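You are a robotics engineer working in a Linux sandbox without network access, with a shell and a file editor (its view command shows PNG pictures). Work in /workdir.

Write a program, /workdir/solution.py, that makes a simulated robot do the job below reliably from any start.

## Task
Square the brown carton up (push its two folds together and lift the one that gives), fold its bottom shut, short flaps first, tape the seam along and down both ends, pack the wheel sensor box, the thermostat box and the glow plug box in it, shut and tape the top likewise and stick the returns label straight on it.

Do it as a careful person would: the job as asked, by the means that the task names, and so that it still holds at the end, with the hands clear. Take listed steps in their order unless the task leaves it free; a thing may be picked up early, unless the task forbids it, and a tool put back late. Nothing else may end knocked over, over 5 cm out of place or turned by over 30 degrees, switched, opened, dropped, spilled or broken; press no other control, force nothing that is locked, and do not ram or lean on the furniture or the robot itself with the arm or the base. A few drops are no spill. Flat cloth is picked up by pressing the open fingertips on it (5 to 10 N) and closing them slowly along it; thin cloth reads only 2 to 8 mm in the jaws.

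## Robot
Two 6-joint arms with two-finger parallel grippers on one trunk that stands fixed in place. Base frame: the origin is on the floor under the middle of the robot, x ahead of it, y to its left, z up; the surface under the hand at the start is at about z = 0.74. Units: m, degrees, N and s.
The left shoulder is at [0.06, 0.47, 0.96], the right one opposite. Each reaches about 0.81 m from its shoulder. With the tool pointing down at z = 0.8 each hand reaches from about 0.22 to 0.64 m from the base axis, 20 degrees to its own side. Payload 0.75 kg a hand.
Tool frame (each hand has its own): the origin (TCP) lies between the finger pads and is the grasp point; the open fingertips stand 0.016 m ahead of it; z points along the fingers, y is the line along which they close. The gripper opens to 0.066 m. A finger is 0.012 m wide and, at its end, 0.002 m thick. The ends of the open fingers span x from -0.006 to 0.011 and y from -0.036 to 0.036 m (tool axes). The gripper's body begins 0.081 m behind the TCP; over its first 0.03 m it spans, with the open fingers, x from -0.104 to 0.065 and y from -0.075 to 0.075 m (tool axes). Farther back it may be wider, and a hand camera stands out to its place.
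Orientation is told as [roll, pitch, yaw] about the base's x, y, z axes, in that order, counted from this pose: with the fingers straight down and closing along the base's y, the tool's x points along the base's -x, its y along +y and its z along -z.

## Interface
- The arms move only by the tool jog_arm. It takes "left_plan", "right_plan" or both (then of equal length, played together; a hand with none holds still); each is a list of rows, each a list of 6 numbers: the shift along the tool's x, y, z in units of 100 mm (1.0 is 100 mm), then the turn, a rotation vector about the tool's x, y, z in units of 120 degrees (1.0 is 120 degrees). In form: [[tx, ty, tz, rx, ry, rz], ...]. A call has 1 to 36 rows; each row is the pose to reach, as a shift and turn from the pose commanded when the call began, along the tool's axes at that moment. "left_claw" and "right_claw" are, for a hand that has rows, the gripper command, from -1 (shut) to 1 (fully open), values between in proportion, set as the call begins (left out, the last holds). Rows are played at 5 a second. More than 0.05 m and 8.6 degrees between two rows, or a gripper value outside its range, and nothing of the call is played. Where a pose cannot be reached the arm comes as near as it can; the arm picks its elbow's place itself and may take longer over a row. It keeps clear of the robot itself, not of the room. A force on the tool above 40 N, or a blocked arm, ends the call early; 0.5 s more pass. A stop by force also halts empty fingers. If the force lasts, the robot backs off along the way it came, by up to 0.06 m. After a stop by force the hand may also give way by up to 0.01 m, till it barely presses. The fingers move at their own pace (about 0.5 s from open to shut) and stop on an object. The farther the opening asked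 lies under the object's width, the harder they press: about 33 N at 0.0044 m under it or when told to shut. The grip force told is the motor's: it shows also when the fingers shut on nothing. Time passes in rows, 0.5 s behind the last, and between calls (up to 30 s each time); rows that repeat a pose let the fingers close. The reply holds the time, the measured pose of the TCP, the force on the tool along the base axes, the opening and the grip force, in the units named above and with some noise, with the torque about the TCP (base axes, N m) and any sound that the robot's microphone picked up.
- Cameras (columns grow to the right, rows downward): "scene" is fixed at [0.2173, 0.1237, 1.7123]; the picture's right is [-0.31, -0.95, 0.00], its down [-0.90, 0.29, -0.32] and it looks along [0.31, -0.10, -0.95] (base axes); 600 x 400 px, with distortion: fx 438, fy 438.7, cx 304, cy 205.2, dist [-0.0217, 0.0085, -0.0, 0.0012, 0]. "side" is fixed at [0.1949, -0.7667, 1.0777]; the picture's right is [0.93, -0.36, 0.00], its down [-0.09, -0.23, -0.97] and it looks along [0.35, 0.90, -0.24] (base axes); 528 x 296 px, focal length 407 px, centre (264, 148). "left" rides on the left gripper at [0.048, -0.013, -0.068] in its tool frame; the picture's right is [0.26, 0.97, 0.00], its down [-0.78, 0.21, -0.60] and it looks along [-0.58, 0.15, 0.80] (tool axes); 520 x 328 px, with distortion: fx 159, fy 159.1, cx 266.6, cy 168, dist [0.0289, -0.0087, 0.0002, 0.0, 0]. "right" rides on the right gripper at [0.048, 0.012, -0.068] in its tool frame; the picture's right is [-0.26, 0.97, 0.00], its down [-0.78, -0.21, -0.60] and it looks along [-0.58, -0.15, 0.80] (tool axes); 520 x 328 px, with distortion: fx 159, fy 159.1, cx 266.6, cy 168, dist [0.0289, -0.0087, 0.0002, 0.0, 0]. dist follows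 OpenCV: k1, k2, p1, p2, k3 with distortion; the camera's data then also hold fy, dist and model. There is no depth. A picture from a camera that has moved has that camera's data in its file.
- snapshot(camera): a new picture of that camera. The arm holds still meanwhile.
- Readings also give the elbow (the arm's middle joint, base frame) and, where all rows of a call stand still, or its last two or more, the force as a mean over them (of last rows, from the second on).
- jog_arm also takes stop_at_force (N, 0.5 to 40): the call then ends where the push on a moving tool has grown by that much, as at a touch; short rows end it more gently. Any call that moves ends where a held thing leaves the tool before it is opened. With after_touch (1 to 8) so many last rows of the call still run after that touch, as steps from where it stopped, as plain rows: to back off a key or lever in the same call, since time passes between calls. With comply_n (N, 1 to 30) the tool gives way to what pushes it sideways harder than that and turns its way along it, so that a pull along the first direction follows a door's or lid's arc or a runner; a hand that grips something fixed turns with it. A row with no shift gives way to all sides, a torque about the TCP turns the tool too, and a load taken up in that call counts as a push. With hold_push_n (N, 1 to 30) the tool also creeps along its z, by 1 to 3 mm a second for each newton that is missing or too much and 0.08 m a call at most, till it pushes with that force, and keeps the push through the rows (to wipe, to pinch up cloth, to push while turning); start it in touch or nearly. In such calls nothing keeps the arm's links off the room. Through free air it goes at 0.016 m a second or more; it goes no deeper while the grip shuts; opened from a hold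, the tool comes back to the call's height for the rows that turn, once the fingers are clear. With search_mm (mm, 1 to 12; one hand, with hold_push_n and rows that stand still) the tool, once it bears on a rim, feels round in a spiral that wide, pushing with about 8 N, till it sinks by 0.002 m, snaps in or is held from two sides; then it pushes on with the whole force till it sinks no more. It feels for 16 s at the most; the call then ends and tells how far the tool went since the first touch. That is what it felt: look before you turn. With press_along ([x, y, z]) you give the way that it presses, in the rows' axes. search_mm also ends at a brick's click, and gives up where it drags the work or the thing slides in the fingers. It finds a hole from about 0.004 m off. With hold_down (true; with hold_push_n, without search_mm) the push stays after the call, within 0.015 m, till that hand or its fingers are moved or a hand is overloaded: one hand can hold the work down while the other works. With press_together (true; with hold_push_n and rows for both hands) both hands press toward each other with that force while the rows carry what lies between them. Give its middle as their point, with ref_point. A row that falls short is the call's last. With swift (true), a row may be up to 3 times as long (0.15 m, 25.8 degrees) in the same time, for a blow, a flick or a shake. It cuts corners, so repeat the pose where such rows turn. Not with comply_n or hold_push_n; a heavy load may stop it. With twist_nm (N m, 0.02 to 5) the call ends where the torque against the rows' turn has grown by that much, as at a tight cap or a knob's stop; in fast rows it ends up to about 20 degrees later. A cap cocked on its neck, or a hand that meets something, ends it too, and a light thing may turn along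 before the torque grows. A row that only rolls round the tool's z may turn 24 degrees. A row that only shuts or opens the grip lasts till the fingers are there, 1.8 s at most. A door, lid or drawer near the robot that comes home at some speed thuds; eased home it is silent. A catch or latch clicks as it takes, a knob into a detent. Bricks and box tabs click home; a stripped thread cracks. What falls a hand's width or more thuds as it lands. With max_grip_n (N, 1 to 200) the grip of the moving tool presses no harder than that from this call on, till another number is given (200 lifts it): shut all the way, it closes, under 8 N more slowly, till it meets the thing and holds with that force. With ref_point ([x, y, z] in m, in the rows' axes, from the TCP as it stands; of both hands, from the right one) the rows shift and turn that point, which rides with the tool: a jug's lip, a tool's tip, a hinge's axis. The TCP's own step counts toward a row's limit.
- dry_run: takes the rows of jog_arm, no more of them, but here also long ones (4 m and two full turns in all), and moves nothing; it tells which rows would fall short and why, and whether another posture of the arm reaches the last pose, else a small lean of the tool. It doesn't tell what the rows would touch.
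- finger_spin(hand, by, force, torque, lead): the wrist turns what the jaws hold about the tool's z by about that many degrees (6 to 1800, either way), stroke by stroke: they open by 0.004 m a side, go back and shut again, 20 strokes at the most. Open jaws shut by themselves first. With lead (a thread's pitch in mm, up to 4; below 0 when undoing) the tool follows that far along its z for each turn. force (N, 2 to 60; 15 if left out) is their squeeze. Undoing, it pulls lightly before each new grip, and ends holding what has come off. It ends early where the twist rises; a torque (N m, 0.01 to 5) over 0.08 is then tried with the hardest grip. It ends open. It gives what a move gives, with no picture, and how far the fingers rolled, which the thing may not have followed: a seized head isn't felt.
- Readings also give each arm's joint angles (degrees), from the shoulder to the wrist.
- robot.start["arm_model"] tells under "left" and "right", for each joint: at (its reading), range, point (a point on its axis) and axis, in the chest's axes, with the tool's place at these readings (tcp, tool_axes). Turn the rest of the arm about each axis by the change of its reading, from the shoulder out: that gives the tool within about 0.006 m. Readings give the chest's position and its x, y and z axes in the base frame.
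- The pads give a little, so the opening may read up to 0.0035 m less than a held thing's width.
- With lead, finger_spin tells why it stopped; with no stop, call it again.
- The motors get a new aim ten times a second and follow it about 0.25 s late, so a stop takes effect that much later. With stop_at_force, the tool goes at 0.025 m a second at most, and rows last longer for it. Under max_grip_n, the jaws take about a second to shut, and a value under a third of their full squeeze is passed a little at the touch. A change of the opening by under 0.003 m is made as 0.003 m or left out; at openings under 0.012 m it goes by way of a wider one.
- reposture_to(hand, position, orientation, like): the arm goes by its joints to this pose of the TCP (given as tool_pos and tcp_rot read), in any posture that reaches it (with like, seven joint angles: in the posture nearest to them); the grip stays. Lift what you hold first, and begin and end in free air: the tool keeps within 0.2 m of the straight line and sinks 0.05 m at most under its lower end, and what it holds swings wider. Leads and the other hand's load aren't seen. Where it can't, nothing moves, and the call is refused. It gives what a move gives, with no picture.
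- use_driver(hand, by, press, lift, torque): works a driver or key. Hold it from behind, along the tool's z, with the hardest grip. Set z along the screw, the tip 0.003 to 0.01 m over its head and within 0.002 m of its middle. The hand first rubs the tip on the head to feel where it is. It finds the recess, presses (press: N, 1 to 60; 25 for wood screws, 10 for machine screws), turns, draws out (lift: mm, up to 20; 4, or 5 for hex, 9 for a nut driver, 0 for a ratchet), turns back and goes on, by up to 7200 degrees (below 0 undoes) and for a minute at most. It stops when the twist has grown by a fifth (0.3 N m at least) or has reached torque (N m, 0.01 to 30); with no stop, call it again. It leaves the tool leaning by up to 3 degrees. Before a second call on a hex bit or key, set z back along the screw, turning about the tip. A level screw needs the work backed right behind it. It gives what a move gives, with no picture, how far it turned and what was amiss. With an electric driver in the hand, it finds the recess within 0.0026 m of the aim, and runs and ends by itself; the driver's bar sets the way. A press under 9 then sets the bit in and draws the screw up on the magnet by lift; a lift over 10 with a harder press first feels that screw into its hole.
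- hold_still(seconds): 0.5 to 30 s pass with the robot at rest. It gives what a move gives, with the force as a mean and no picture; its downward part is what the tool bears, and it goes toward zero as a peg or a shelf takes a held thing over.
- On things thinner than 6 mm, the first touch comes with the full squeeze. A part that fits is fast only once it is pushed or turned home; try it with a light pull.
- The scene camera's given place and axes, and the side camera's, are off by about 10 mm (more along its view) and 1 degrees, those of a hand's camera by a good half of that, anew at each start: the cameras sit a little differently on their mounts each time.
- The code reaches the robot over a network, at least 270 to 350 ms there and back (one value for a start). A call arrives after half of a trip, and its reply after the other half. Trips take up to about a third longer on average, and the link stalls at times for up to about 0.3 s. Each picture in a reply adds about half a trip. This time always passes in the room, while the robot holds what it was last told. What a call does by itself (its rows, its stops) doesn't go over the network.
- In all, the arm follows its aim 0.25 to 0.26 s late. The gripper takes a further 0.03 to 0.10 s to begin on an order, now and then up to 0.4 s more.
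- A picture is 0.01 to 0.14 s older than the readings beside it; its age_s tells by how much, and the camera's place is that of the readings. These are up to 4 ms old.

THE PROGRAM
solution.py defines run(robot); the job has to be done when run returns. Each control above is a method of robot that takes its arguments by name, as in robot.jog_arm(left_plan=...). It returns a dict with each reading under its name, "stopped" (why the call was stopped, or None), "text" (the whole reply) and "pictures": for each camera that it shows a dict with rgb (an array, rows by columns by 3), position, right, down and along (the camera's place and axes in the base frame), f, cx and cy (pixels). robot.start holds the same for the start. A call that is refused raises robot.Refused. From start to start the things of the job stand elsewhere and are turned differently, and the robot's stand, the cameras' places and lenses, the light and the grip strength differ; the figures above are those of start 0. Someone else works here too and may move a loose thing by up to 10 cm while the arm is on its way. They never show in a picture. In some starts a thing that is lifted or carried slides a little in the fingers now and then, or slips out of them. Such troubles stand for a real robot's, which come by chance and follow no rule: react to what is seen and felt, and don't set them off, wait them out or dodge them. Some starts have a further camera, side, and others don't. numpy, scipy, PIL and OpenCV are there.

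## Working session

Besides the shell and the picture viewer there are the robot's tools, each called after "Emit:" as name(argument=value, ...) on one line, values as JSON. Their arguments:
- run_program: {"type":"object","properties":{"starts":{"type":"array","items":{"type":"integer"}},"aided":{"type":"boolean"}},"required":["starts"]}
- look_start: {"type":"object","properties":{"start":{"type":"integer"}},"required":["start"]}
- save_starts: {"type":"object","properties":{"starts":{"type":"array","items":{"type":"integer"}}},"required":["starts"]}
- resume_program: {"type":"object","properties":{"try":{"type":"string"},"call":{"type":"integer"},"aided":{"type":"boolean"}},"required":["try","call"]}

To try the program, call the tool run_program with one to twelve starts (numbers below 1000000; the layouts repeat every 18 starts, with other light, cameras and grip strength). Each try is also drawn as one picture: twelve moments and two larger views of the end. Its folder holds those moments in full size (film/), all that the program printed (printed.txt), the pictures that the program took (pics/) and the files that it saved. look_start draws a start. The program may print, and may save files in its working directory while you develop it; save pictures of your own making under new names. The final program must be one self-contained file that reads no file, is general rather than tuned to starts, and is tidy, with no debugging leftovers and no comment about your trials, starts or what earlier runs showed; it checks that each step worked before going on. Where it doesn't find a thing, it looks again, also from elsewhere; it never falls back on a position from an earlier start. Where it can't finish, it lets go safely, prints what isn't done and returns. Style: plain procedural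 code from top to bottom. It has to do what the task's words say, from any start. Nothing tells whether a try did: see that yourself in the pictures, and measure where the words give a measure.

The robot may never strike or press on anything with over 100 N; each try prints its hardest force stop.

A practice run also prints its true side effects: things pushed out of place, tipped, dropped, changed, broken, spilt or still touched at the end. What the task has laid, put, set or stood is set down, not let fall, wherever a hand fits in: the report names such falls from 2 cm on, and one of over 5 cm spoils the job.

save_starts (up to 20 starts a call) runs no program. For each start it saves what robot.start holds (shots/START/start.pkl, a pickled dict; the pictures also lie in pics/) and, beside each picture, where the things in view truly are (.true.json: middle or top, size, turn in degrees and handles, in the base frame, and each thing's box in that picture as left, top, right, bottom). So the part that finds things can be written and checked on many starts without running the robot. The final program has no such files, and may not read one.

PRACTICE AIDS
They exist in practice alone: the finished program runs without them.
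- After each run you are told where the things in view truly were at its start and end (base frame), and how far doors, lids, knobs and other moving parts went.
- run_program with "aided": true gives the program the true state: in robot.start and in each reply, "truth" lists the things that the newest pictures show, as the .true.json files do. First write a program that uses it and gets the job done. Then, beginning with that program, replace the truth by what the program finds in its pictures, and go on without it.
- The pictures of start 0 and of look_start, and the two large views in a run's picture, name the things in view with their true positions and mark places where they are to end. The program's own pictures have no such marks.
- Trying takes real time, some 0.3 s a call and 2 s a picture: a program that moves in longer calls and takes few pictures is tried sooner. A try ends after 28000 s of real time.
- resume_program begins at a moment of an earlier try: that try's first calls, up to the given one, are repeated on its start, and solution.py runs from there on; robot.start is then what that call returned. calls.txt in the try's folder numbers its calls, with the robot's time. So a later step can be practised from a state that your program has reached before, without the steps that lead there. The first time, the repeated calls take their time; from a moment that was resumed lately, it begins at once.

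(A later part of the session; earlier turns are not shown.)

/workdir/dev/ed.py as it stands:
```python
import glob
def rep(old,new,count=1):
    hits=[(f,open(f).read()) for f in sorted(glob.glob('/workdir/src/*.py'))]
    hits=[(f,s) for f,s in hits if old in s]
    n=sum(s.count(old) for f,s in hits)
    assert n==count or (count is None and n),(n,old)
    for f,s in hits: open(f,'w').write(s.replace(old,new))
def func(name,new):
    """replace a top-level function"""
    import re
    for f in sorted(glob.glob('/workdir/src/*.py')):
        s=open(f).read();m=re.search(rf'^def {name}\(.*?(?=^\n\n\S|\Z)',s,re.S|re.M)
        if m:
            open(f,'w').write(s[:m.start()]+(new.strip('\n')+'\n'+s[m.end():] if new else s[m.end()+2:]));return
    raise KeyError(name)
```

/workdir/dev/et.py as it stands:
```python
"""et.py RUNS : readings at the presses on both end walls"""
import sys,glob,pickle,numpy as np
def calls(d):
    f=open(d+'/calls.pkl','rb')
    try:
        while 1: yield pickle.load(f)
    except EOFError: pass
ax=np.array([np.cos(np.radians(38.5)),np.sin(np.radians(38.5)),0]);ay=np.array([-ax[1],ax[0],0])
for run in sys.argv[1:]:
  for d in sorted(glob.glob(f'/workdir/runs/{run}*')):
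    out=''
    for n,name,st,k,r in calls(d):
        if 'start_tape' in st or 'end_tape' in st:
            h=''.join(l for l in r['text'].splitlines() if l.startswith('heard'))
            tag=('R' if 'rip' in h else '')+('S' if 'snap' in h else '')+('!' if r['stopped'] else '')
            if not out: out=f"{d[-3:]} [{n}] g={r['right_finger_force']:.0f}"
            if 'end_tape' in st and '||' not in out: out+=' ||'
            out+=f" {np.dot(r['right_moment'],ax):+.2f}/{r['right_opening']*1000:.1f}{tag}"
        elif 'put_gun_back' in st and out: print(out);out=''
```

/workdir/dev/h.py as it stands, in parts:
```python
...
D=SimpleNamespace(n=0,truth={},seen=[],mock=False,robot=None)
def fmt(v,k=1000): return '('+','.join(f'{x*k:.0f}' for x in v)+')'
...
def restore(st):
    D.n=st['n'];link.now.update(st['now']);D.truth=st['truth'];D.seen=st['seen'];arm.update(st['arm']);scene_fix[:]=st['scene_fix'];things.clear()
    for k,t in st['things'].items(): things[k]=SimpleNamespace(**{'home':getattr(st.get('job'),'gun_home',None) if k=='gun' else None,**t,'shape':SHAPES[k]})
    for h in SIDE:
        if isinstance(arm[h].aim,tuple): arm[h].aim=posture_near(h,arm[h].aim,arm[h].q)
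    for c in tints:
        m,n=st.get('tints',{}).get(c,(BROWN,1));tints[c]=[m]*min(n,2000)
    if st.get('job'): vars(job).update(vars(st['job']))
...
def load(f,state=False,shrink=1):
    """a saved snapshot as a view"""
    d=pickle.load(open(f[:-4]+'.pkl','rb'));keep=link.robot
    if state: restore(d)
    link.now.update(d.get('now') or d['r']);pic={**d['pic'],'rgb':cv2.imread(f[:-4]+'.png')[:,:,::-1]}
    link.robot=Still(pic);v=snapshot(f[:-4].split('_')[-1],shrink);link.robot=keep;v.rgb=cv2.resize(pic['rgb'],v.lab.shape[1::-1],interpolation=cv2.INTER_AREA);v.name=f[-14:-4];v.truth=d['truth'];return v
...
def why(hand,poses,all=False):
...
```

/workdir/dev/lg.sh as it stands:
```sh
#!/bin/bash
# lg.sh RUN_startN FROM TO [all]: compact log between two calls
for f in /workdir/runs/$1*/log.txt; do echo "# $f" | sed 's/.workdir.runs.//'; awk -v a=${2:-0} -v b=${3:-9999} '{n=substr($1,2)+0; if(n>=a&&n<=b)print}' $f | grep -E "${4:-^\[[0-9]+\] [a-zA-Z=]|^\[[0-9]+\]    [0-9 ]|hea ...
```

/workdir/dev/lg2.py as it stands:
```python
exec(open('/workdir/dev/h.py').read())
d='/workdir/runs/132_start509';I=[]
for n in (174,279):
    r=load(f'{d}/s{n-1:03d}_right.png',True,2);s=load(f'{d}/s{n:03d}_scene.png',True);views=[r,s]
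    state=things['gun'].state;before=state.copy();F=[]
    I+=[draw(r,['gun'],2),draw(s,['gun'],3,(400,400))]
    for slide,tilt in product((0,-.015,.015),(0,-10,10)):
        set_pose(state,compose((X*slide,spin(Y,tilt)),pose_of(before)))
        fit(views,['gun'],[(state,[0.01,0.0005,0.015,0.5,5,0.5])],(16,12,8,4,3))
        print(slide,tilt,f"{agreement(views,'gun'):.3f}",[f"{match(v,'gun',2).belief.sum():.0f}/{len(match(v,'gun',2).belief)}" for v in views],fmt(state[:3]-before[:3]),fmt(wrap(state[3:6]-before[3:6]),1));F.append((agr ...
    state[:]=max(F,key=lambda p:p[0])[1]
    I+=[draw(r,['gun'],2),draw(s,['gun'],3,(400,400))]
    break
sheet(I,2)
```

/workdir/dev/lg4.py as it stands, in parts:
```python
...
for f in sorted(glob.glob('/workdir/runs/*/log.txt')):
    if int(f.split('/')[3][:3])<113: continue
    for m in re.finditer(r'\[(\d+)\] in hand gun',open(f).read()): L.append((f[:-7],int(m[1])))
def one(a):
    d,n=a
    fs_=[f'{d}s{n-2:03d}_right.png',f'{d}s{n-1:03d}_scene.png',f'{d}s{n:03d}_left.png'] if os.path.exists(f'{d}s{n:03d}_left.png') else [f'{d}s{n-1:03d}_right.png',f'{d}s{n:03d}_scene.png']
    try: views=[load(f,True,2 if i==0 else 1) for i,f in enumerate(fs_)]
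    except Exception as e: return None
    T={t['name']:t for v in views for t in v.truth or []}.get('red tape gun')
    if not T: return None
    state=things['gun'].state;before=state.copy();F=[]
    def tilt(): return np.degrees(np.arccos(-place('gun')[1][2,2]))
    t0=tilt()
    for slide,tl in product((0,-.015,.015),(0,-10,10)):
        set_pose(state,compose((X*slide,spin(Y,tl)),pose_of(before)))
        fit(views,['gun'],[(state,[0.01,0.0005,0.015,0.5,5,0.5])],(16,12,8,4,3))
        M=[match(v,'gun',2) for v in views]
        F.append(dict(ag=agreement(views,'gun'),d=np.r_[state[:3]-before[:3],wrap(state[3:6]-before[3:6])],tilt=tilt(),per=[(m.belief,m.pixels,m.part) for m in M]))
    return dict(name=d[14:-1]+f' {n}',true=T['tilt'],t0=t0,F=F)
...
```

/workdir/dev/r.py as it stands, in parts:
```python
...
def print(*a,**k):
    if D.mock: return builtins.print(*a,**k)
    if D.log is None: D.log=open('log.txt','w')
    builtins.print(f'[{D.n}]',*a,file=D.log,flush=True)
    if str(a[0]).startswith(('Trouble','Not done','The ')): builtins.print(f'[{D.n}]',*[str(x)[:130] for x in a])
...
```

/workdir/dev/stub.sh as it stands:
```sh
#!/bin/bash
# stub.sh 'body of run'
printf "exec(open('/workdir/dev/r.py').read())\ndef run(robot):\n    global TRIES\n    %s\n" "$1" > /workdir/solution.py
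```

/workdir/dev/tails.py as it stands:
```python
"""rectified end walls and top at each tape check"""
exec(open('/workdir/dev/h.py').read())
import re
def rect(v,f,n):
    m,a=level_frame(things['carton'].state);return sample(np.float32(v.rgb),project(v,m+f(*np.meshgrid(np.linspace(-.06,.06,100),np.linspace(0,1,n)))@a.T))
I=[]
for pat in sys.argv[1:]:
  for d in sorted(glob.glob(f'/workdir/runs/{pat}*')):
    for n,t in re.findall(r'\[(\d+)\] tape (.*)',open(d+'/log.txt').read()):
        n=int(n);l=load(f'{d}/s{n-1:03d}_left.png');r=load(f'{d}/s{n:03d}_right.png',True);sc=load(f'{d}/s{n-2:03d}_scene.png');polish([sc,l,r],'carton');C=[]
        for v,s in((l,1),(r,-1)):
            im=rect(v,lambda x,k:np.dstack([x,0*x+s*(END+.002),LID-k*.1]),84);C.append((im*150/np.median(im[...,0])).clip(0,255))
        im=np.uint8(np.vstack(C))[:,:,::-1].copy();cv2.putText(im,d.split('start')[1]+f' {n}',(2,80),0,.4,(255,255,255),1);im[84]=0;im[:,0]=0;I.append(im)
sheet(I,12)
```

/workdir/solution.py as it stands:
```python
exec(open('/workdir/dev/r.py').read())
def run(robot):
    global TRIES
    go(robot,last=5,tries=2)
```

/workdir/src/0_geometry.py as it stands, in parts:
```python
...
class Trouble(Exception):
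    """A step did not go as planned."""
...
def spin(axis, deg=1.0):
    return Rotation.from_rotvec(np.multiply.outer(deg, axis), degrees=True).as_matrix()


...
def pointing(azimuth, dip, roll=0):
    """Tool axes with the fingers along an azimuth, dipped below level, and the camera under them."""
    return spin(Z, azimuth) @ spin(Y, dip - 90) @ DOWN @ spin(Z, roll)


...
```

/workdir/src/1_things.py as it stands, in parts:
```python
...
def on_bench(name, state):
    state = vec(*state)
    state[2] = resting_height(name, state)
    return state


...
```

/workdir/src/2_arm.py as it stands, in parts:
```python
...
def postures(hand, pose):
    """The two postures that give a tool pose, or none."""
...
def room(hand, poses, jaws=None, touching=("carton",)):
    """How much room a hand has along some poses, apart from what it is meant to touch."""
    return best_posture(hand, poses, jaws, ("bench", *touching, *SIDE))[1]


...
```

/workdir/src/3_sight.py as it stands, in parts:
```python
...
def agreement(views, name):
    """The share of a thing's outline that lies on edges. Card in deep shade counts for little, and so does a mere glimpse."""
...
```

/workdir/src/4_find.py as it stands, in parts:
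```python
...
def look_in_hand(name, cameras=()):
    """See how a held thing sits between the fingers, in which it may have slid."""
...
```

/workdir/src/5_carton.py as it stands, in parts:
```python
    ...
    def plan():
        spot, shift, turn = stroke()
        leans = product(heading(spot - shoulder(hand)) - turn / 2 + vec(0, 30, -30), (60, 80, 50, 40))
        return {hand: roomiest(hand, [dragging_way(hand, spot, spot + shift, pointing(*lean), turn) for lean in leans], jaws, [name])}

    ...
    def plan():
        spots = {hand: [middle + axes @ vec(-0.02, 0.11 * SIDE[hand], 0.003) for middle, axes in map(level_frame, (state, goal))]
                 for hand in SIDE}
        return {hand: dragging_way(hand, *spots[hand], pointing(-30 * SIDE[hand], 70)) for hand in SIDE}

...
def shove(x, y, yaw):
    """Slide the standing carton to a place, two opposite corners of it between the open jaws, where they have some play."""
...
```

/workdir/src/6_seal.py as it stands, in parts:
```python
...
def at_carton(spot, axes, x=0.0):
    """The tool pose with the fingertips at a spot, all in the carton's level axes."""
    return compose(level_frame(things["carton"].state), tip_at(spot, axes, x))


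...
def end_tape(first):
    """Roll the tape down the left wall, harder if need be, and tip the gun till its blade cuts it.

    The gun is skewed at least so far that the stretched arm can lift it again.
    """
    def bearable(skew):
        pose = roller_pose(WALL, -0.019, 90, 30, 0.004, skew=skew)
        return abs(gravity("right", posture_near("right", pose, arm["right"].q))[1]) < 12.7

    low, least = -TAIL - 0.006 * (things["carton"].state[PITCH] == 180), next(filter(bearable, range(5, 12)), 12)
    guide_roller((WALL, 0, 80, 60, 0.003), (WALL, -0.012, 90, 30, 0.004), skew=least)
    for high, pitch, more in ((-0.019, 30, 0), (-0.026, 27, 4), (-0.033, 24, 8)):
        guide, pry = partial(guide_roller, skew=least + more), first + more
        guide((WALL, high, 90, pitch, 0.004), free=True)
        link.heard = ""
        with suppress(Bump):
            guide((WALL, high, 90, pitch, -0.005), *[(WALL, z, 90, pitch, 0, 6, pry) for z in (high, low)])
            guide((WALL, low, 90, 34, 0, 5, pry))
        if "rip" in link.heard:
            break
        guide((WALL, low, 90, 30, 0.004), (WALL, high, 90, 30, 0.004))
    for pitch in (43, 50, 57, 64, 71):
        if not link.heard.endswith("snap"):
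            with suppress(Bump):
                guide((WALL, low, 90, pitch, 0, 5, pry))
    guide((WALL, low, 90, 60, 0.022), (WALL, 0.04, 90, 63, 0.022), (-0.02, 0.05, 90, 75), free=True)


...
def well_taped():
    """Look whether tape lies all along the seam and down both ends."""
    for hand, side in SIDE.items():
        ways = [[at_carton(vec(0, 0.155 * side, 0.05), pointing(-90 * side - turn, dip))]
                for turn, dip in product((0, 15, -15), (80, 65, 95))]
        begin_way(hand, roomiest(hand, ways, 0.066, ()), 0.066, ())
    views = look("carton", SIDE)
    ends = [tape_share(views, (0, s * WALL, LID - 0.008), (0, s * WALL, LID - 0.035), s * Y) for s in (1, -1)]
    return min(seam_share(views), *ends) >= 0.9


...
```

```bash
cd /workdir && cat src/4_find.py | sed -n '/^def locate/,$p' | head -170; grep -n "look_in_hand" src/*.py; cat > dev/sh.py <<'E'
exec(open('/workdir/dev/h.py').read())
restore(pickle.load(open('/workdir/runs/132_start509/cp_t314.pkl','rb')))
def approach(name,plan,jaws,*a):
    w=plan();D.r=[round(room(h,w[h],.066)*1000) if room(h,w[h],.066)>-1 else 'X' for h in SIDE]
    if D.v:
        for h in SIDE: why(h,w[h])
    raise Trouble('')
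s=things['carton'].state;D.v=1
with suppress(Trouble): shove(*WORK)
print(D.r);D.v=0
for pitch in (180,360):
  for yaw in (20,26,32,44,50,56,62):
    L=[]
    for x,y in ((.433,-.051),(.46,-.051),(.40,-.051),(.433,-.08),(.433,-.02),(.46,-.08),(.40,-.02)):
        s[7:]=0 if pitch==180 else 90;s[FLAPS[-1]]=90
        s[:]=on_bench('carton',[x,y,0,0,pitch,yaw,*s[6:]])
        with suppress(Trouble): shove(*WORK)
        L.append('%s/%s'%tuple(D.r))
    print(pitch,yaw,*L)
E
python3 dev/sh.py
```

```text
def locate(views, name, guesses, reach, sure=SURE):
    """Give a thing the best state within reach of some guesses, if that is sure."""
    state, found = things[name].state, [(sure, things[name].state.copy())]
    for guess in guesses:
        state[:] = guess
        for start in [guess] + search(views[0], name, reach):
            state[:] = start
            found.append((polish(views, name), state.copy()))
    score, state[:] = max(found, key=lambda pair: pair[0])
    return score > sure


def usual_reach(name):
    return 0.11, 0.11, 90 if name in BOXES else 30


def look(name, hands=(), guesses=None):
    """Find a thing anew, near where it is expected, and give the views that it was found in."""
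    views = [snapshot(camera) for camera in ("scene", *hands)]
    guesses = guesses or [things[name].state.copy()]
    for view in sorted(views, key=lambda view: view.camera == "scene" and in_view(view, name) < 0.5):
        if locate([view] + [other for other in views if other is not view], name, guesses, usual_reach(name)):
            keep_track(views)
            return views
    raise Trouble(f"the {name} is not seen where it should be")


def keep_track(views):
    """Follow the things that wait on the bench, as they may have been moved."""
    for name in ("gun", "label", *BOXES):
        if not things[name].holder and name not in job.placed:
            showing = [view for view in views if in_view(view, name) > 0.7][:1]
            if showing and agreement(showing, name) < SURE:
                locate(showing, name, [things[name].state.copy()], usual_reach(name), 0.65)
            if name == "label":
                place_feeder()


def in_view(view, name):
    """The share of a thing's outline that is in a picture and not behind an arm."""
    free = sample(view.free, outline(view, name).pixels)
    return free.sum() / max(len(free), 1)


def view_from(hand, viewpoint):
    """A list of the hand's view from a viewpoint; empty where there is no room."""
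    x, y, z, azimuth, dip, roll = viewpoint
    way = [(vec(x, y * SIDE[hand], z), pointing(azimuth * SIDE[hand], dip, roll * SIDE[hand]))]
    if room(hand, way, 0.066, ()) < 0.01:
        return []
    begin_way(hand, way, 0.066, ())
    return [snapshot(hand)]


def hunt(name, guesses, reach):
    """Look for a thing with the arms out of the way, and then with the hands' cameras."""
    for hand in SIDE:
        rest(hand)
    found = locate([snapshot("scene")], name, guesses, reach)
    for hand in sorted(SIDE, key=lambda hand: -SIDE[hand] * guesses[0][1]):
        for viewpoint in (0.36, 0.4, 1.05, 0, 75, 0), (0.3, 0.28, 1.12, -50, 60, 0):
            if not found:
                views = view_from(hand, viewpoint)
                found = views and locate(views, name, guesses, reach)
        rest(hand)
    if not found:
        raise Trouble(f"the {name} is not found")


def seek(name, guesses=None):
    """Find a thing anew while both hands are free."""
    guesses = guesses or [things[name].state.copy()]
    try:
        look(name, guesses=guesses)
    except Trouble:
        middle, reach = AREAS[name]
        if name in BOXES:
            hunt(name, [np.r_[middle[:2], guess[2:]] for guess in guesses], reach)
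        else:
            hunt(name, guesses, (0.18, 0.18, 50))


def approach(name, plan, jaws, touching=()):
    """Bring hands to the ways that a plan gives for a thing, and follow the thing if it moved meanwhile."""
    for _ in range(4):
        before, was = plan(), place(name)
        for hand, way in before.items():
            begin_way(hand, way, jaws, (name, *touching))
        look(name, before)
        ways = plan()
        if all(alike(ways[hand][0], way[0]) for hand, way in before.items()):
            return ways
        if alike(was, place(name), 0.25):
            return before
    raise Trouble(f"the {name} does not stay in its place")


def survey():
    """Find all things, and find the errors of the cameras and joints from many views of them."""
    things.clear()
    for hand in SIDE:
        rest(hand)
    views = [snapshot("scene")]
    for name, (guess, reach) in AREAS.items():
        things[name] = thing(SHAPES[name], *guess)
        if not locate(views, name, [guess], reach):
            hunt(name, [guess], reach)
    for hand in SIDE:
        views += [view for viewpoint in VIEWPOINTS for view in view_from(hand, viewpoint)]
        rest(hand)
    errors = [(arm[hand].fix, [0.4, 0.4, 0.4, 3, 3, 3, 6, 6, 6, 0.5, 0.5, 0.5]) for hand in SIDE]
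    places = [(found.state, [0.03, 0.03, 0, 0, 0, 3]) for found in things.values()]
    fit(views, list(things), errors + places + [(scene_fix, [12, 12, 20, 1, 1, 1])], (30, 30, 20, 20, 12, 8, 4, 3, 2, 2))
    if min(agreement(views, name) for name in things) < SURE:
        raise Trouble("the cameras do not agree on where the things are")
    place_feeder()


def place_feeder():
    position, axes = place("label")
    things["feeder"] = thing(feeder_blocks, *position + axes @ vec(0.026, 0, -0.038), 0, 0, heading(axes[:, 0]))


def look_in_hand(name, cameras=()):
    """See how a held thing sits between the fingers, in which it may have slid."""
    state, before, found = things[name].state, things[name].state.copy(), []
    views = [snapshot(things[name].holder, 2), *map(snapshot, cameras)]
    for slide, tilt in product((0, -0.015, 0.015), (0, -10, 10)):
        set_pose(state, compose((X * slide, spin(Y, tilt)), pose_of(before)))
        fit(views, [name], [(state, [0.01, 0.002 if name in BOXES else 0.0005, 0.015, 0.5, 5, 0.5])], (16, 12, 8, 4, 3))
        found.append((agreement(views, name) - 6 * norm(state[:3] - before[:3]) * (name in BOXES), state.copy()))
    score, state[:] = max(found, key=lambda pair: pair[0])
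    if score < 0.25:
        state[:] = before
        raise Trouble(f"the {name} is not seen in the hand")
src/4_find.py:158:def look_in_hand(name, cameras=()):
src/6_seal.py:178:        look_in_hand("gun", ("scene", "left"))
src/6_seal.py:225:    look_in_hand("gun", ("scene", "left"))
src/6_seal.py:233:    look_in_hand("gun", ["scene"])
src/7_pack.py:202:    look_in_hand(name)
   7 (434,104,926) (31,27,87,45,58,-90) thermostat box0 0.172
   4 (463,-186,918) (21,22,97,47,54,-94) label0 0.108
[12, 12]
180 20 12/12 12/12 12/12 12/12 12/12 12/12 12/12
180 26 12/12 12/12 12/12 12/12 12/12 12/12 12/12
180 32 12/12 12/12 12/12 12/12 12/12 12/12 12/12
180 44 12/12 12/12 12/12 12/12 12/12 12/12 12/12
180 50 12/12 12/12 12/12 12/12 12/12 12/12 12/12
180 56 12/12 12/12 12/12 12/12 12/12 12/12 12/12
180 62 12/12 12/12 12/12 12/12 12/12 12/12 12/12
360 20 12/12 12/12 12/12 12/12 12/12 12/12 12/12
360 26 12/12 12/12 12/12 12/12 12/12 12/12 12/12
360 32 12/12 12/12 12/12 12/12 12/12 12/12 12/12
360 44 12/12 12/12 12/12 12/12 12/12 12/12 12/12
360 50 12/12 12/12 12/12 12/12 12/12 12/12 12/12
360 56 12/12 12/12 12/12 12/12 12/12 12/12 12/12
360 62 12/12 12/12 12/12 12/12 12/12 12/12 12/12
```

```bash
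cd /workdir && cat > dev/sh.py <<'E'
exec(open('/workdir/dev/h.py').read())
restore(pickle.load(open('/workdir/runs/132_start509/cp_t314.pkl','rb')))
def begin_way(h,w,j,t):
    r=room(h,w,j,t);D.r+=[round(r*1000) if r>-1 else 'X']
    if D.v: why(h,w);print([fmt(q,1) for q in postures(h,w[0])])
def look(*a): raise Trouble('')
s=things['carton'].state;D.v=1;D.r=[]
with suppress(Trouble): well_taped()
print(D.r);D.v=0
for pitch in (180,360):
  for yaw in (20,26,32,38,44,50,56,62):
    L=[]
    for x,y in ((.433,-.051),(.46,-.051),(.40,-.051),(.433,-.08),(.433,-.02),(.46,-.08),(.40,-.02)):
        s[7:]=0 if pitch==180 else 90;s[FLAPS[-1]]=90;D.r=[]
        s[:]=on_bench('carton',[x,y,0,0,pitch,yaw,*s[6:]])
        with suppress(Trouble): well_taped()
        L.append('%s/%s'%tuple(D.r))
    print(pitch,yaw,*L)
E
python3 dev/sh.py
```

```text
   0 (326,41,942) (60,25,78,-4,68,23) trunk 0.146
['(60,25,78,-4,68,23)', '(60,25,78,176,-68,-157)']
   0 out of reach (574,-154,942) 0.641
[]
[12, 'X']
180 20 12/12 12/12 12/12 12/12 12/12 12/12 12/12
180 26 12/12 12/12 12/12 12/12 12/12 12/12 12/12
180 32 12/12 12/12 12/12 12/12 12/12 12/12 12/12
180 38 12/12 12/12 12/12 12/12 12/12 12/12 12/12
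180 44 12/12 12/X 12/12 12/12 12/X 12/12 12/12
180 50 12/X 12/X 12/12 12/12 12/X 12/X 12/10
180 56 12/X 12/X 12/12 12/7 12/X 12/X 12/X
180 62 12/X 12/X 12/X 12/X 12/X 12/X 12/X
360 20 12/12 12/12 12/12 12/12 12/12 12/12 12/12
360 26 12/12 12/12 12/12 12/12 12/12 12/12 12/12
360 32 12/12 12/12 12/12 12/12 12/12 12/12 12/12
360 38 12/12 12/12 12/12 12/12 12/12 12/12 12/12
360 44 12/12 12/12 12/12 12/12 12/12 12/12 12/12
360 50 12/12 12/X 12/12 12/12 12/5 12/12 12/12
360 56 12/12 12/X 12/12 12/12 12/X 12/X 12/12
360 62 12/X 12/X 12/12 12/12 12/X 12/X 12/X
```

```bash
cd /workdir && python3 - <<'E'
import sys;sys.path.insert(0,'/workdir/dev')
from ed import *
rep('''        found.append((agreement(views, name) - 6 * norm(state[:3] - before[:3]) * (name in BOXES), state.copy()))
    score, state[:] = max(found, key=lambda pair: pair[0])
''','''        found.append((np.mean([agreement([view], name) for view in views]), state.copy()))
    score, state[:] = max(found, key=lambda pair: pair[0] - 5 * norm(pair[1][:3] - before[:3]))
''')
rep('''        ways = [[at_carton(vec(0, 0.155 * side, 0.05), pointing(-90 * side - turn, dip))]
                for turn, dip in product((0, 15, -15), (80, 65, 95))]
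''','''        ways = [[at_carton(vec(0, 0.155 * side, 0.05), spin(Y, -lean) @ pointing(-90 * side, dip))]
                for lean, dip in product((0, 10, 20, 30), (80, 65, 95))]
''')
rep('''        guide((WALL, low, 90, 30, 0.004), (WALL, high, 90, 30, 0.004))
''','''        guide((WALL, low, 90, 30, 0.004), (WALL, high, 90, 30, 0.004))
        with suppress(Trouble):
            look_in_hand("gun", ["scene"])
            look("carton", ["left"])
''')
E
python3 dev/sh.py | tail -16; python3 - <<'E'
import pickle,numpy as np
from numpy.linalg import norm
R=pickle.load(open('/workdir/dev/lih.pkl','rb'))
def per(f): return np.array([b.sum()/(len(b)+6) for b,_,_ in f['per']])
S=sorted((round(per(f).mean(),2),round(f['ag'],2),x['name'],per(f).round(2)) for x in R for f in [max(x['F'],key=lambda f:per(f).mean()-5*norm(f['d'][:3]))])
for s in S[:8]: print(*s)
E
sed -n 185,225p src/7_pack.py
```

```text
180 20 12/12 12/12 12/12 12/12 12/12 12/12 12/12
180 26 12/12 12/12 12/12 12/12 12/12 12/12 12/12
180 32 12/12 12/12 12/12 12/12 12/12 12/12 12/12
180 38 12/12 12/12 12/12 12/12 12/12 12/12 12/12
180 44 12/12 12/12 12/12 12/12 12/12 12/12 12/12
180 50 12/12 12/12 12/12 12/12 12/12 12/10 12/10
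180 56 12/12 12/12 12/12 12/12 12/12 12/12 12/12
180 62 12/10 12/12 12/12 12/12 12/12 12/12 12/12
360 20 12/12 12/12 12/12 12/12 12/12 12/12 12/12
360 26 12/12 12/12 12/12 12/12 12/12 12/12 12/12
360 32 12/12 12/12 12/12 12/12 12/12 12/12 12/12
360 38 12/12 12/12 12/12 12/12 12/12 12/12 12/12
360 44 12/12 12/12 12/12 12/12 12/12 12/12 12/12
360 50 12/12 12/12 12/12 12/12 12/12 12/12 12/12
360 56 12/12 12/12 12/12 12/12 12/12 12/12 12/12
360 62 12/12 12/12 12/12 12/12 12/11 12/12 12/12
0.38 0.4 132_start509 174 [0.41 0.35]
0.4 0.43 132_start509 279 [0.45 0.36]
0.42 0.5 118_start294 175 [0.58 0.27]
0.43 0.5 130_start268 174 [0.58 0.28]
0.45 0.52 113_start268 176 [0.59 0.31]
0.47 0.49 113_start276 174 [0.51 0.43]
0.47 0.49 113_start276 443 [0.48 0.46]
0.47 0.5 132_start509 265 [0.43 0.53 0.44]


def put_in(name):
    """Set the held box down in its slot. Near a wall it is tilted, and the hand dodges round the flap's edge."""
    state, size, side = things[name].state, BOXES[name][1], SLOTS[name]

    def plan():
        middle, axes = level_frame(things["carton"].state)
        spot = middle * [1, 1, 0] + axes @ vec(across + sin(17 * side) * (size[2] / 2 - 0.004), 0.006 if side < 0 else 0.001, 0)
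        spot[2] = FLOOR + lift + (size[2] * cos(17 * side) + size[1] * abs(sin(17 * side))) / 2
        poses = [compose((spot, axes @ spin(Y, -17 * side) @ spin(Z, turn)), inverse(pose_of(state))) for turn in (90, -90)]
        *above, pose = entering_way("left", min(poses, key=lambda pose: pose[1][:, 2] @ axes[:, 1]))
        dodge = [shifted(pose, axes @ vec(-side * x, 0, z)) for x, z in ((0, 0.09), (0.014, 0.068), (0.014, 0.042))]
        return {"left": [*above, *dodge, pose]}

    across, lift, play = (0.028 * side, 0.002, 0.01) if side else (middle_gap().mean(), 0.01, 0.006)
    approach("carton", plan, None, BOXES)
    look_in_hand(name)
    way = plan()["left"]
    move({"left": way[:-1]}, step=0.009, free=not side)
    move({"left": way[-1]}, step=0.009)
    if actual("left")[0][2] > way[-1][0][2] + 0.013:
        move({"left": way[1::-1]}, step=0.012, free=True)
        raise Trouble(f"the {name} does not get down to the carton's floor")
    unhold(name)
    set_jaws(["left"], size[1] + play)
    move({"left": way[1::-1]}, step=0.012, free=True)


def pack(name):
    if things[name].holder:
        put_back(name)
    seek("carton")
    to_work()
    rest("right")
    seek(name, box_states(name))
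    if (abs(in_carton(name).mean(axis=0)[:2]) > (FLANK, END)).any():
        if not SLOTS[name]:
            spread_boxes(BOXES[name][1][1])
        take_box(name)
        put_in(name)
```

```bash
cd /workdir && dev/stub.sh "at(robot,'132_start509/s173');D.n=172
    def rest_():
        s=things['gun'].state;s+=V(-.007,0,.021,0,8,0)
        end_tape(7.2);move({'left': meant('left', Z * 0.04)}, free=True);put_gun_back();print('The result',well_taped(),well_taped())
    attempt('x',rest_)"
```

```text
(no output)
```

Emit:
resume_program(try="132_start509", call=172, aided=true)

```text
start 509: the program ran to its end; ended at 565 s after 46 calls; force stops 0; side effects: none; picture: runs/133_start509/film.png
truly, at the start (base frame, m): brown carton middle [0.48, 0.065, 0.742], turned -90.0 degrees; wheel sensor box middle [0.377, 0.348, 0.758], turned -92.0 degrees; brown carton inside top [0.435, 0.065, 0.828], turned -90.0 degrees; thermostat box middle [0.494, 0.237, 0.76], turned -141.0 degrees; glow plug box middle [0.607, 0.357, 0.754], turned -140.0 degrees; returns label middle [0.405, -0.33, 0.815], turned -90.0 degrees; brown carton back bottom flap middle [0.386, -0.105, 0.752], turned to 0.0 degrees (shut 90.0, open 0.0); brown carton front bottom flap middle [0.386, 0.065, 0.742], turned to 0.0 degrees (shut 90.0, open 0.0); brown carton right bottom flap middle [0.39, -0.14, 0.745], turned to -0.0 degrees (shut 90.0, open 0.0); brown carton left bottom flap middle [0.39, 0.1, 0.749], turned to 0.0 degrees (shut 90.0, open 0.0); brown carton back wall middle [0.48, -0.105, 0.752], turned to 178.0 degrees (shut 90.0, open 0.0); brown carton left wall middle [0.48, 0.1, 0.749], turned to 2.0 degrees (shut 90.0, open 0.0); brown carton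 left top flap middle [0.57, 0.1, 0.749], turned to 0.0 degrees (shut 90.0, open 0.0); brown carton front top flap middle [0.574, 0.065, 0.742], turned to 0.0 degrees (shut 90.0, open 0.0); brown carton back top flap middle [0.574, -0.105, 0.752], turned to 0.0 degrees (shut 90.0, open 0.0); label feeder middle [0.431, -0.33, 0.777], turned -90.0 degrees
truly, at the end (base frame, m): wheel sensor box middle [0.377, 0.348, 0.758], turned -92.0 degrees; brown carton inside top [0.427, -0.06, 0.921], turned -43.0 degrees; thermostat box middle [0.502, 0.302, 0.76], turned -179.0 degrees; glow plug box middle [0.607, 0.357, 0.754], turned -140.0 degrees; returns label middle [0.405, -0.33, 0.815], turned -90.0 degrees; brown carton right wall middle [0.519, -0.146, 0.876], turned to 87.8 degrees (shut 90.0, open 0.0); brown carton right bottom flap middle [0.488, -0.115, 0.923], turned to 90.0 degrees (shut 90.0, open 0.0); brown carton left wall middle [0.341, 0.021, 0.876], turned to 87.8 degrees (shut 90.0, open 0.0); brown carton left bottom flap middle [0.371, -0.01, 0.921], turned to 93.2 degrees (shut 90.0, open 0.0); brown carton back bottom flap middle [0.462, -0.033, 0.927], turned to 90.3 degrees (shut 90.0, open 0.0); brown carton right top flap middle [0.519, -0.146, 0.787], turned to 0.0 degrees (shut 90.0, open 0.0); brown carton front bottom flap middle [0.397, -0.092, 0.927], turned to 90.2 degrees (shut 90.0, open 0.0); brown carton left top flap middle [0.341, 0.021, 0.787], turned to 0.0 degrees (shut 90.0, open 0.0); brown carton back wall middle [0.491, -0.001, 0.876], turned to 92.2 degrees (shut 90.0, open 0.0); brown carton back top flap middle [0.491, -0.001, 0.783], turned to -0.5 degrees (shut 90.0, open 0.0); brown carton front top flap middle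 [0.368, -0.123, 0.783], turned to 0.7 degrees (shut 90.0, open 0.0)
truly, parts that move: brown carton back bottom flap turns from 90 (shut) to 0 (open) degrees: 0 at the start, 0 to 90.3 on the way, 90.3 at the end; brown carton front bottom flap turns from 90 (shut) to 0 (open) degrees: 0 at the start, -0.2 to 90.3 on the way, 90.2 at the end; brown carton right bottom flap turns from 90 (shut) to 0 (open) degrees: -0 at the start, -2.5 to 146.2 on the way, 90 at the end; brown carton left bottom flap turns from 90 (shut) to 0 (open) degrees: 0 at the start, -0.8 to 153 on the way, 93.2 at the end; brown carton back wall turns from 90 (shut) to 0 (open) degrees: 178 at the start, 45.9 to 178 on the way, 92.2 at the end; brown carton left wall turns from 90 (shut) to 0 (open) degrees: 2 at the start, 2 to 134.1 on the way, 87.8 at the end; brown carton left top flap turns from 90 (shut) to 0 (open) degrees: 0 at the start, 0 to 0 on the way, 0 at the end; brown carton front top flap turns from 90 (shut) to 0 (open) degrees: 0 at the start, 0 to 14.2 on the way, 0.7 at the end
[218] The result False False
```

```bash
cd /workdir && python3 dev/et.py 133; dev/lg.sh 133 140 322 | cut -c1-150 | head -40; python3 dev/tails.py 133
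```

```text
509 [173] g=33 || +0.37/21.8 +0.37/21.8 +0.86/23.8 +0.58/23.8 +0.25/23.8 +0.37/23.8 +0.87/24.4 +0.70/24.4 +0.28/24.4 +0.35/24.4 +0.76/24.4 +0.63/24.8 +0.28/24.8S +0.30/22.8 +0.21/22.1
# 133_start509/log.txt
[189] . end_tape:208>guide_roller:170 rF=(0,0,-9) o=24.8 heard: snap
[191] in hand gun (-9,-0,-35) (0,-10,0) true-est (2,-5,-13) yaw -3 tilt 86
[193] carton sl 0.78 (437,-61,877) 0 180 47 87 2/1/0/0 | true (430,-65,876) 0 180 47 88 93/90/90/90 0/?/-2/?
[206] gun rs 0.78 (633,-406,769) 83 | true-est (-9,-4,0) yaw -1 tilt 0
[213] carton slr 0.81 (439,-62,877) 0 180 47 86 1/1/2/-1 | true (430,-62,876) 0 180 47 88 93/90/90/90 0/0/0/1
[213] tape [np.float64(0.0), np.float64(1.0), np.float64(1.0)]
[218] carton slr 0.78 (440,-62,877) 0 180 47 86 1/1/3/-1 | true (430,-62,876) 0 180 47 88 93/90/90/90 0/0/0/1
[218] tape [np.float64(0.0), np.float64(1.0), np.float64(1.0)]
[218] The result False False
```

```bash
cd /workdir && dev/lg.sh 133 172 196 . | cut -c1-170; sed -n 188,218p src/6_seal.py
```

```text
# 133_start509/log.txt
[173] . end_tape:198>guide_roller:170 rF=(1,-10,-4) o=21.8
[174] . end_tape:201>guide_roller:170 rF=(0,1,0) o=21.8
[175] . end_tape:204>guide_roller:170 rF=(-3,5,-0) o=23.8
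[176] . end_tape:205>guide_roller:170 rF=(-1,14,-7) o=23.8
[177] . end_tape:208>guide_roller:170 rF=(-0,-1,-10) o=23.8
[180] . end_tape:201>guide_roller:170 rF=(-0,12,-7) o=23.8
[181] . end_tape:204>guide_roller:170 rF=(-4,5,-0) o=24.4
[182] . end_tape:205>guide_roller:170 rF=(-3,13,-8) o=24.4
[183] . end_tape:208>guide_roller:170 rF=(-0,-0,-9) o=24.4
[186] . end_tape:201>guide_roller:170 rF=(0,1,-1) o=24.4
[187] . end_tape:204>guide_roller:170 rF=(-3,3,1) o=24.4
[188] . end_tape:205>guide_roller:170 rF=(-2,12,-8) o=24.8
[189] . end_tape:208>guide_roller:170 rF=(0,0,-9) o=24.8 heard: snap
[191] in hand gun (-9,-0,-35) (0,-10,0) true-est (2,-5,-13) yaw -3 tilt 86
[193] carton sl 0.78 (437,-61,877) 0 180 47 87 2/1/0/0 | true (430,-65,876) 0 180 47 88 93/90/90/90 0/?/-2/?
[194] . end_tape:216>guide_roller:170 rF=(2,10,-6) o=22.8
[195] . end_tape:216>guide_roller:170 rF=(-6,-5,-5) o=22.1
[196] . lF=(-0,0,-4) o=0.0
def end_tape(first):
    """Roll the tape down the left wall, harder if need be, and tip the gun till its blade cuts it.

    The gun is skewed at least so far that the stretched arm can lift it again.
    """
    def bearable(skew):
        pose = roller_pose(WALL, -0.019, 90, 30, 0.004, skew=skew)
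        return abs(gravity("right", posture_near("right", pose, arm["right"].q))[1]) < 12.7

    low, least = -TAIL - 0.006 * (things["carton"].state[PITCH] == 180), next(filter(bearable, range(5, 12)), 12)
    guide_roller((WALL, 0, 80, 60, 0.003), (WALL, -0.012, 90, 30, 0.004), skew=least)
    for high, pitch, more in ((-0.019, 30, 0), (-0.026, 27, 4), (-0.033, 24, 8)):
        guide, pry = partial(guide_roller, skew=least + more), first + more
        guide((WALL, high, 90, pitch, 0.004), free=True)
        link.heard = ""
        with suppress(Bump):
            guide((WALL, high, 90, pitch, -0.005), *[(WALL, z, 90, pitch, 0, 6, pry) for z in (high, low)])
            guide((WALL, low, 90, 34, 0, 5, pry))
        if "rip" in link.heard:
            break
        guide((WALL, low, 90, 30, 0.004), (WALL, high, 90, 30, 0.004))
        with suppress(Trouble):
            look_in_hand("gun", ["scene"])
            look("carton", ["left"])
    for pitch in (43, 50, 57, 64, 71):
        if not link.heard.endswith("snap"):
            with suppress(Bump):
                guide((WALL, low, 90, pitch, 0, 5, pry))
    guide((WALL, low, 90, 60, 0.022), (WALL, 0.04, 90, 63, 0.022), (-0.02, 0.05, 90, 75), free=True)
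```

```bash
cd /workdir && sed -i "s#d='/workdir/runs/132_start509'#d=glob.glob(f'/workdir/runs/{sys.argv[1]}*')[0]#; s/for n in (174,279)/for n in [int(sys.argv[2])]/" dev/lg2.py && python3 dev/lg2.py 133 179
```

```text
0 0 0.087 ['8/84', '3/45'] (2,0,-2) (-0,0,0)
0 -10 0.164 ['18/68', '0/37'] (-11,0,28) (-0,15,-0)
0 10 0.248 ['2/23', '15/37'] (-2,-0,-30) (0,-9,0)
-0.015 0 0.054 ['3/32', '1/43'] (-9,-0,-1) (-0,1,0)
-0.015 -10 0.035 ['3/48', '0/46'] (-21,0,29) (-0,10,-0)
-0.015 10 0.222 ['2/29', '14/38'] (-16,-0,-30) (0,-9,0)
0.015 0 0.120 ['0/53', '13/53'] (22,-0,-8) (-0,1,0)
0.015 -10 0.050 ['2/50', '4/62'] (15,0,35) (-0,12,-0)
0.015 10 0.147 ['5/62', '12/50'] (9,-0,-28) (0,-7,0)
```

View /workdir/v/a.png

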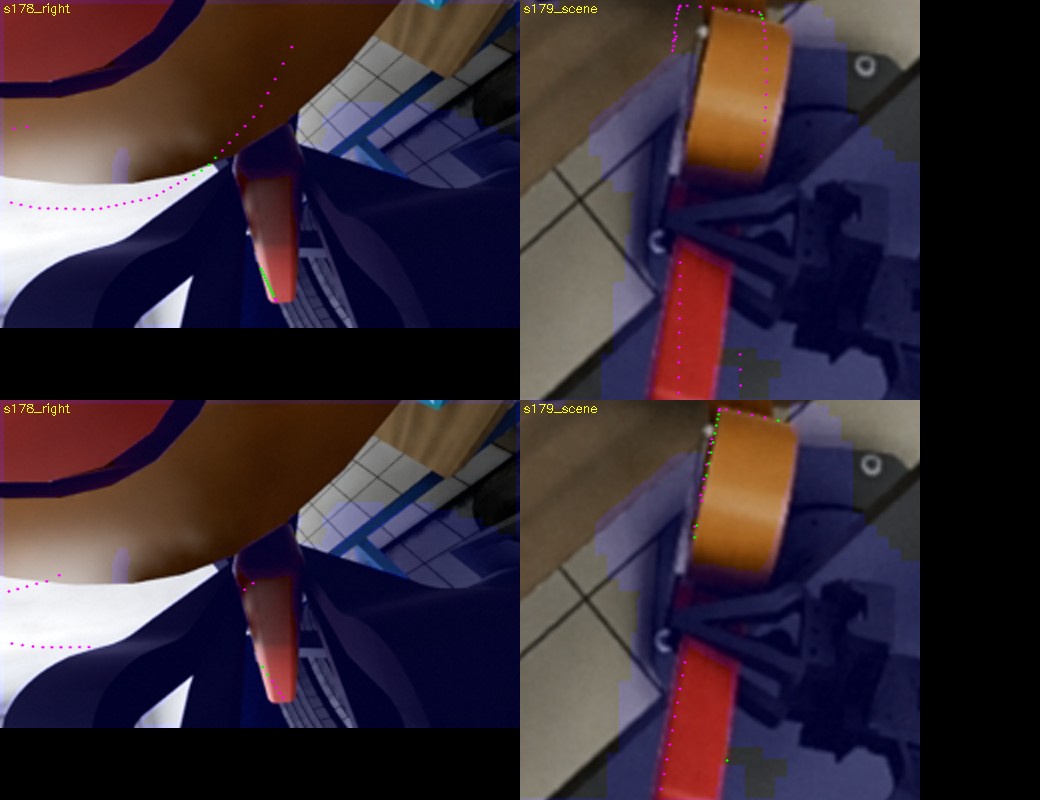

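```bash
cd /workdir && python3 - <<'E'
import sys;sys.path.insert(0,'/workdir/dev')
from ed import *
rep('''            look_in_hand("gun", ["scene"])
            look("carton", ["left"])
''','''            look("carton", ["left"])
''')
E
```

```text
(no output)
```

Emit:
resume_program(try="132_start509", call=172, aided=true)

```text
start 509: the program ran to its end; ended at 570 s after 46 calls; force stops 0; side effects: none; picture: runs/134_start509/film.png
truly, at the start (base frame, m): brown carton middle [0.48, 0.065, 0.742], turned -90.0 degrees; wheel sensor box middle [0.377, 0.348, 0.758], turned -92.0 degrees; brown carton inside top [0.435, 0.065, 0.828], turned -90.0 degrees; thermostat box middle [0.494, 0.237, 0.76], turned -141.0 degrees; glow plug box middle [0.607, 0.357, 0.754], turned -140.0 degrees; returns label middle [0.405, -0.33, 0.815], turned -90.0 degrees; brown carton back bottom flap middle [0.386, -0.105, 0.752], turned to 0.0 degrees (shut 90.0, open 0.0); brown carton front bottom flap middle [0.386, 0.065, 0.742], turned to 0.0 degrees (shut 90.0, open 0.0); brown carton right bottom flap middle [0.39, -0.14, 0.745], turned to -0.0 degrees (shut 90.0, open 0.0); brown carton left bottom flap middle [0.39, 0.1, 0.749], turned to 0.0 degrees (shut 90.0, open 0.0); brown carton back wall middle [0.48, -0.105, 0.752], turned to 178.0 degrees (shut 90.0, open 0.0); brown carton left wall middle [0.48, 0.1, 0.749], turned to 2.0 degrees (shut 90.0, open 0.0); brown carton left top flap middle [0.57, 0.1, 0.749], turned to 0.0 degrees (shut 90.0, open 0.0); brown carton front top flap middle [0.574, 0.065, 0.742], turned to 0.0 degrees (shut 90.0, open 0.0); brown carton back top flap middle [0.574, -0.105, 0.752], turned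 to 0.0 degrees (shut 90.0, open 0.0); label feeder middle [0.431, -0.33, 0.777], turned -90.0 degrees
truly, at the end (base frame, m): brown carton middle [0.418, -0.134, 0.876], turned -27.0 degrees; wheel sensor box middle [0.377, 0.348, 0.758], turned -92.0 degrees; brown carton inside top [0.457, -0.056, 0.921], turned -27.0 degrees; thermostat box middle [0.502, 0.302, 0.76], turned -179.0 degrees; glow plug box middle [0.607, 0.357, 0.754], turned -140.0 degrees; returns label middle [0.405, -0.33, 0.815], turned -90.0 degrees; brown carton right wall middle [0.569, -0.112, 0.876], turned to 87.8 degrees (shut 90.0, open 0.0); brown carton left wall middle [0.351, -0.003, 0.876], turned to 87.8 degrees (shut 90.0, open 0.0); brown carton right bottom flap middle [0.531, -0.092, 0.923], turned to 90.0 degrees (shut 90.0, open 0.0); brown carton left bottom flap middle [0.389, -0.024, 0.921], turned to 93.2 degrees (shut 90.0, open 0.0); brown carton back bottom flap middle [0.482, -0.02, 0.927], turned to 90.3 degrees (shut 90.0, open 0.0); brown carton left top flap middle [0.351, -0.003, 0.787], turned to -0.0 degrees (shut 90.0, open 0.0); brown carton right top flap middle [0.569, -0.112, 0.787], turned to 0.0 degrees (shut 90.0, open 0.0); brown carton front bottom flap middle [0.438, -0.095, 0.927], turned to 90.2 degrees (shut 90.0, open 0.0); brown carton back wall middle [0.502, 0.018, 0.876], turned to 92.2 degrees (shut 90.0, open 0.0); brown carton front top flap middle [0.419, -0.133, 0.783], turned to 0.8 degrees (shut 90.0, open 0.0)
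truly, parts that move: brown carton back bottom flap turns from 90 (shut) to 0 (open) degrees: 0 at the start, 0 to 90.3 on the way, 90.3 at the end; brown carton front bottom flap turns from 90 (shut) to 0 (open) degrees: 0 at the start, 0 to 90.3 on the way, 90.2 at the end; brown carton right bottom flap turns from 90 (shut) to 0 (open) degrees: -0 at the start, -0 to 90.6 on the way, 90 at the end; brown carton left bottom flap turns from 90 (shut) to 0 (open) degrees: 0 at the start, 0 to 93.3 on the way, 93.2 at the end; brown carton back wall turns from 90 (shut) to 0 (open) degrees: 178 at the start, 92.2 to 178 on the way, 92.2 at the end; brown carton left wall turns from 90 (shut) to 0 (open) degrees: 2 at the start, 2 to 87.8 on the way, 87.8 at the end; brown carton left top flap turns from 90 (shut) to 0 (open) degrees: 0 at the start, 0 to 0 on the way, -0 at the end; brown carton front top flap turns from 90 (shut) to 0 (open) degrees: 0 at the start, 0 to 0.8 on the way, 0.8 at the end
[218] The result False False
```

```bash
cd /workdir && python3 dev/et.py 134; dev/lg.sh 134 140 322 | cut -c1-150 | head -40; python3 dev/tails.py 134
```

```text
509 [173] g=33 || +0.37/21.8 +0.37/21.8 +0.86/23.8 +0.56/23.8 +0.26/23.8 +0.37/23.8 +0.85/23.8 +0.69/23.8 +0.32/23.8 +0.35/23.8 +0.66/24.1 +0.91/24.1 +0.33/24.1 +1.08/24.8 +1.05/24.8 +0.92/25.1S +0.07/22.4 +0.01/21.8
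# 134_start509/log.txt
[179] carton sl 0.81 (430,-61,877) 0 180 43 87 1/1/0/-1 | true (422,-64,876) 0 180 43 88 93/90/90/90
[185] carton sl 0.80 (443,-61,877) 0 180 50 88 1/1/0/0 | true (436,-65,876) 0 180 50 88 93/90/90/90 0/?/-3/?
[191] carton sl 0.76 (458,-59,877) 0 180 58 88 1/1/0/0 | true (451,-62,876) 0 180 58 88 93/90/90/90 0/?/-4/?
[194] . end_tape:214>guide_roller:170 rF=(-6,3,-9) o=25.1 heard: snap
[206] gun rs 0.80 (633,-407,769) 82 | true-est (-10,-3,0) yaw -1 tilt 0
[213] carton slr 0.75 (469,-56,877) 0 180 63 88 2/0/1/4 | true (460,-58,876) 0 180 63 88 93/90/90/90 0/0/?/1
[213] tape [np.float64(0.0), np.float64(1.0), np.float64(1.0)]
[218] carton slr 0.77 (470,-57,877) 0 180 64 88 1/0/2/4 | true (460,-58,876) 0 180 63 88 93/90/90/90 0/0/?/1
[218] tape [np.float64(0.0), np.float64(1.0), np.float64(1.0)]
[218] The result False False
```

```bash
cd /workdir && python3 - <<'E'
import sys;sys.path.insert(0,'/workdir/dev')
from ed import *
rep('''        with suppress(Trouble):
            look("carton", ["left"])
    for pitch in (43''','''    for pitch in (43''')
E
export OMP_NUM_THREADS=1 OPENBLAS_NUM_THREADS=1
cp dev/lih.pkl dev/lih0.pkl; sed -i 's/\[0.01,0.0005,0.015,0.5,5,0.5\]/eval(sys.argv[1])/; s/<113: continue/ not in range(113,133): continue/' dev/lg4.py
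python3 dev/lg4.py '[0.01,0.006,0.015,0.5,5,2]' >/dev/null; python3 dev/lg5.py | grep -E "^(now |mean|margins)"
python3 dev/lg4.py '[0.01,0.006,0.015,2,5,2]' >/dev/null; python3 dev/lg5.py | grep -E "^(now |mean|margins)"
```

```text
now 1.00 [('130/268 174', 4), ('132/509 174', 9), ('132/509 279', 8)]
mean 0.96 [('130/268 174', 4), ('132/509 174', 9), ('132/509 279', 8)]
mean-2 0.85 [('130/268 174', 4), ('132/509 174', 9), ('132/509 279', 3)]
mean-4 0.67 [('132/509 279', 3)]
mean-6 0.69 [('132/509 279', 3)]
margins (best right - best wrong)
now  -0.15:132/509 279  -0.12:132/509 174  -0.05:130/268 174  0.0:113/263 198  0.01:113/276 166  0.01:118/285 457  0.02:113/263 424
mean  -0.07:132/509 279  -0.04:132/509 174  -0.01:130/268 174  0.01:118/285 457  0.03:126/311 174  0.04:113/273 427  0.05:113/258 415
mean-2  -0.05:132/509 279  -0.0:130/268 174  -0.0:132/509 174  0.04:118/285 457  0.04:126/311 174  0.05:113/276 166  0.06:113/273 427
mean-4  -0.03:132/509 279  0.01:130/268 174  0.03:132/509 174  0.05:126/311 174  0.05:126/317 198  0.06:113/276 166  0.07:118/285 457
mean-6  -0.01:132/509 279  0.02:126/317 198  0.02:130/268 174  0.06:126/311 174  0.07:113/268 176  0.07:113/276 166  0.07:118/288 176
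now 1.15 [('113/263 198', -8), ('113/268 176', 3), ('118/291 164', 4), ('130/268 174', 4), ('132/509 174', 9), ('132/509 279', 8)]
mean 0.96 [('132/509 174', 9), ('132/509 279', 8)]
mean-2 0.85 [('132/509 174', 9), ('132/509 279', 3)]
mean-4 0.69 [('132/509 279', 3)]
mean-6 0.71 [('132/509 279', 3)]
margins (best right - best wrong)
now  -0.17:132/509 279  -0.12:132/509 174  -0.03:130/268 174  -0.01:118/291 164  -0.0:113/263 198  0.01:113/276 166  0.01:118/285 457
mean  -0.08:132/509 279  -0.05:132/509 174  0.0:130/268 174  0.01:118/285 457  0.02:126/311 174  0.04:113/273 427  0.04:113/276 166
mean-2  -0.06:132/509 279  -0.01:132/509 174  0.01:130/268 174  0.04:118/285 457  0.04:118/295 162  0.04:126/311 174  0.05:113/276 166
mean-4  -0.04:132/509 279  0.02:130/268 174  0.02:132/509 174  0.04:126/317 198  0.05:113/276 166  0.05:118/295 162  0.05:126/311 174
mean-6  -0.02:132/509 279  0.0:126/317 198  0.03:130/268 174  0.06:113/268 176  0.06:113/276 166  0.06:118/295 162  0.06:126/311 174
```

```bash
cd /workdir
sed -n 415,428p runs/127_start400/calls.txt | tr '\n' ';'; ls runs/130_start400/cp_*; dev/stub.sh "begin(robot,'130_start400',12);link.now.update(robot.start);D.n=423
    for h in SIDE: arm[h].lag[:]=0;settle(h)
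    things['gun'].home=pose_of(things['gun'].state)
    for job.failures in (1,2,3):
        if attempt(*STEPS[11]): return work_through(STEPS[12:])
        attempt('backing off',back_off)"
```

```text
415 1124.9 s jog_arm;416 1128.7 s jog_arm;417 1132.3 s jog_arm;418 1134.0 s jog_arm;419 1142.1 s jog_arm;420 1149.5 s jog_arm;421 1151.0 s jog_arm;422 1155.6 s jog_arm;423 1158.5 s jog_arm;424 1161.4 s hold_still;425 1166.5 s jog_arm;426 1168.5 s jog_arm;427 1169.9 s reposture_to;428 1173.4 s jog_arm;runs/130_start400/cp_1.pkl
runs/130_start400/cp_10.pkl
runs/130_start400/cp_11.pkl
runs/130_start400/cp_12.pkl
runs/130_start400/cp_13.pkl
runs/130_start400/cp_2.pkl
runs/130_start400/cp_3.pkl
runs/130_start400/cp_4.pkl
runs/130_start400/cp_5.pkl
runs/130_start400/cp_6.pkl
runs/130_start400/cp_7.pkl
runs/130_start400/cp_8.pkl
runs/130_start400/cp_9.pkl
runs/130_start400/cp_t334.pkl
```

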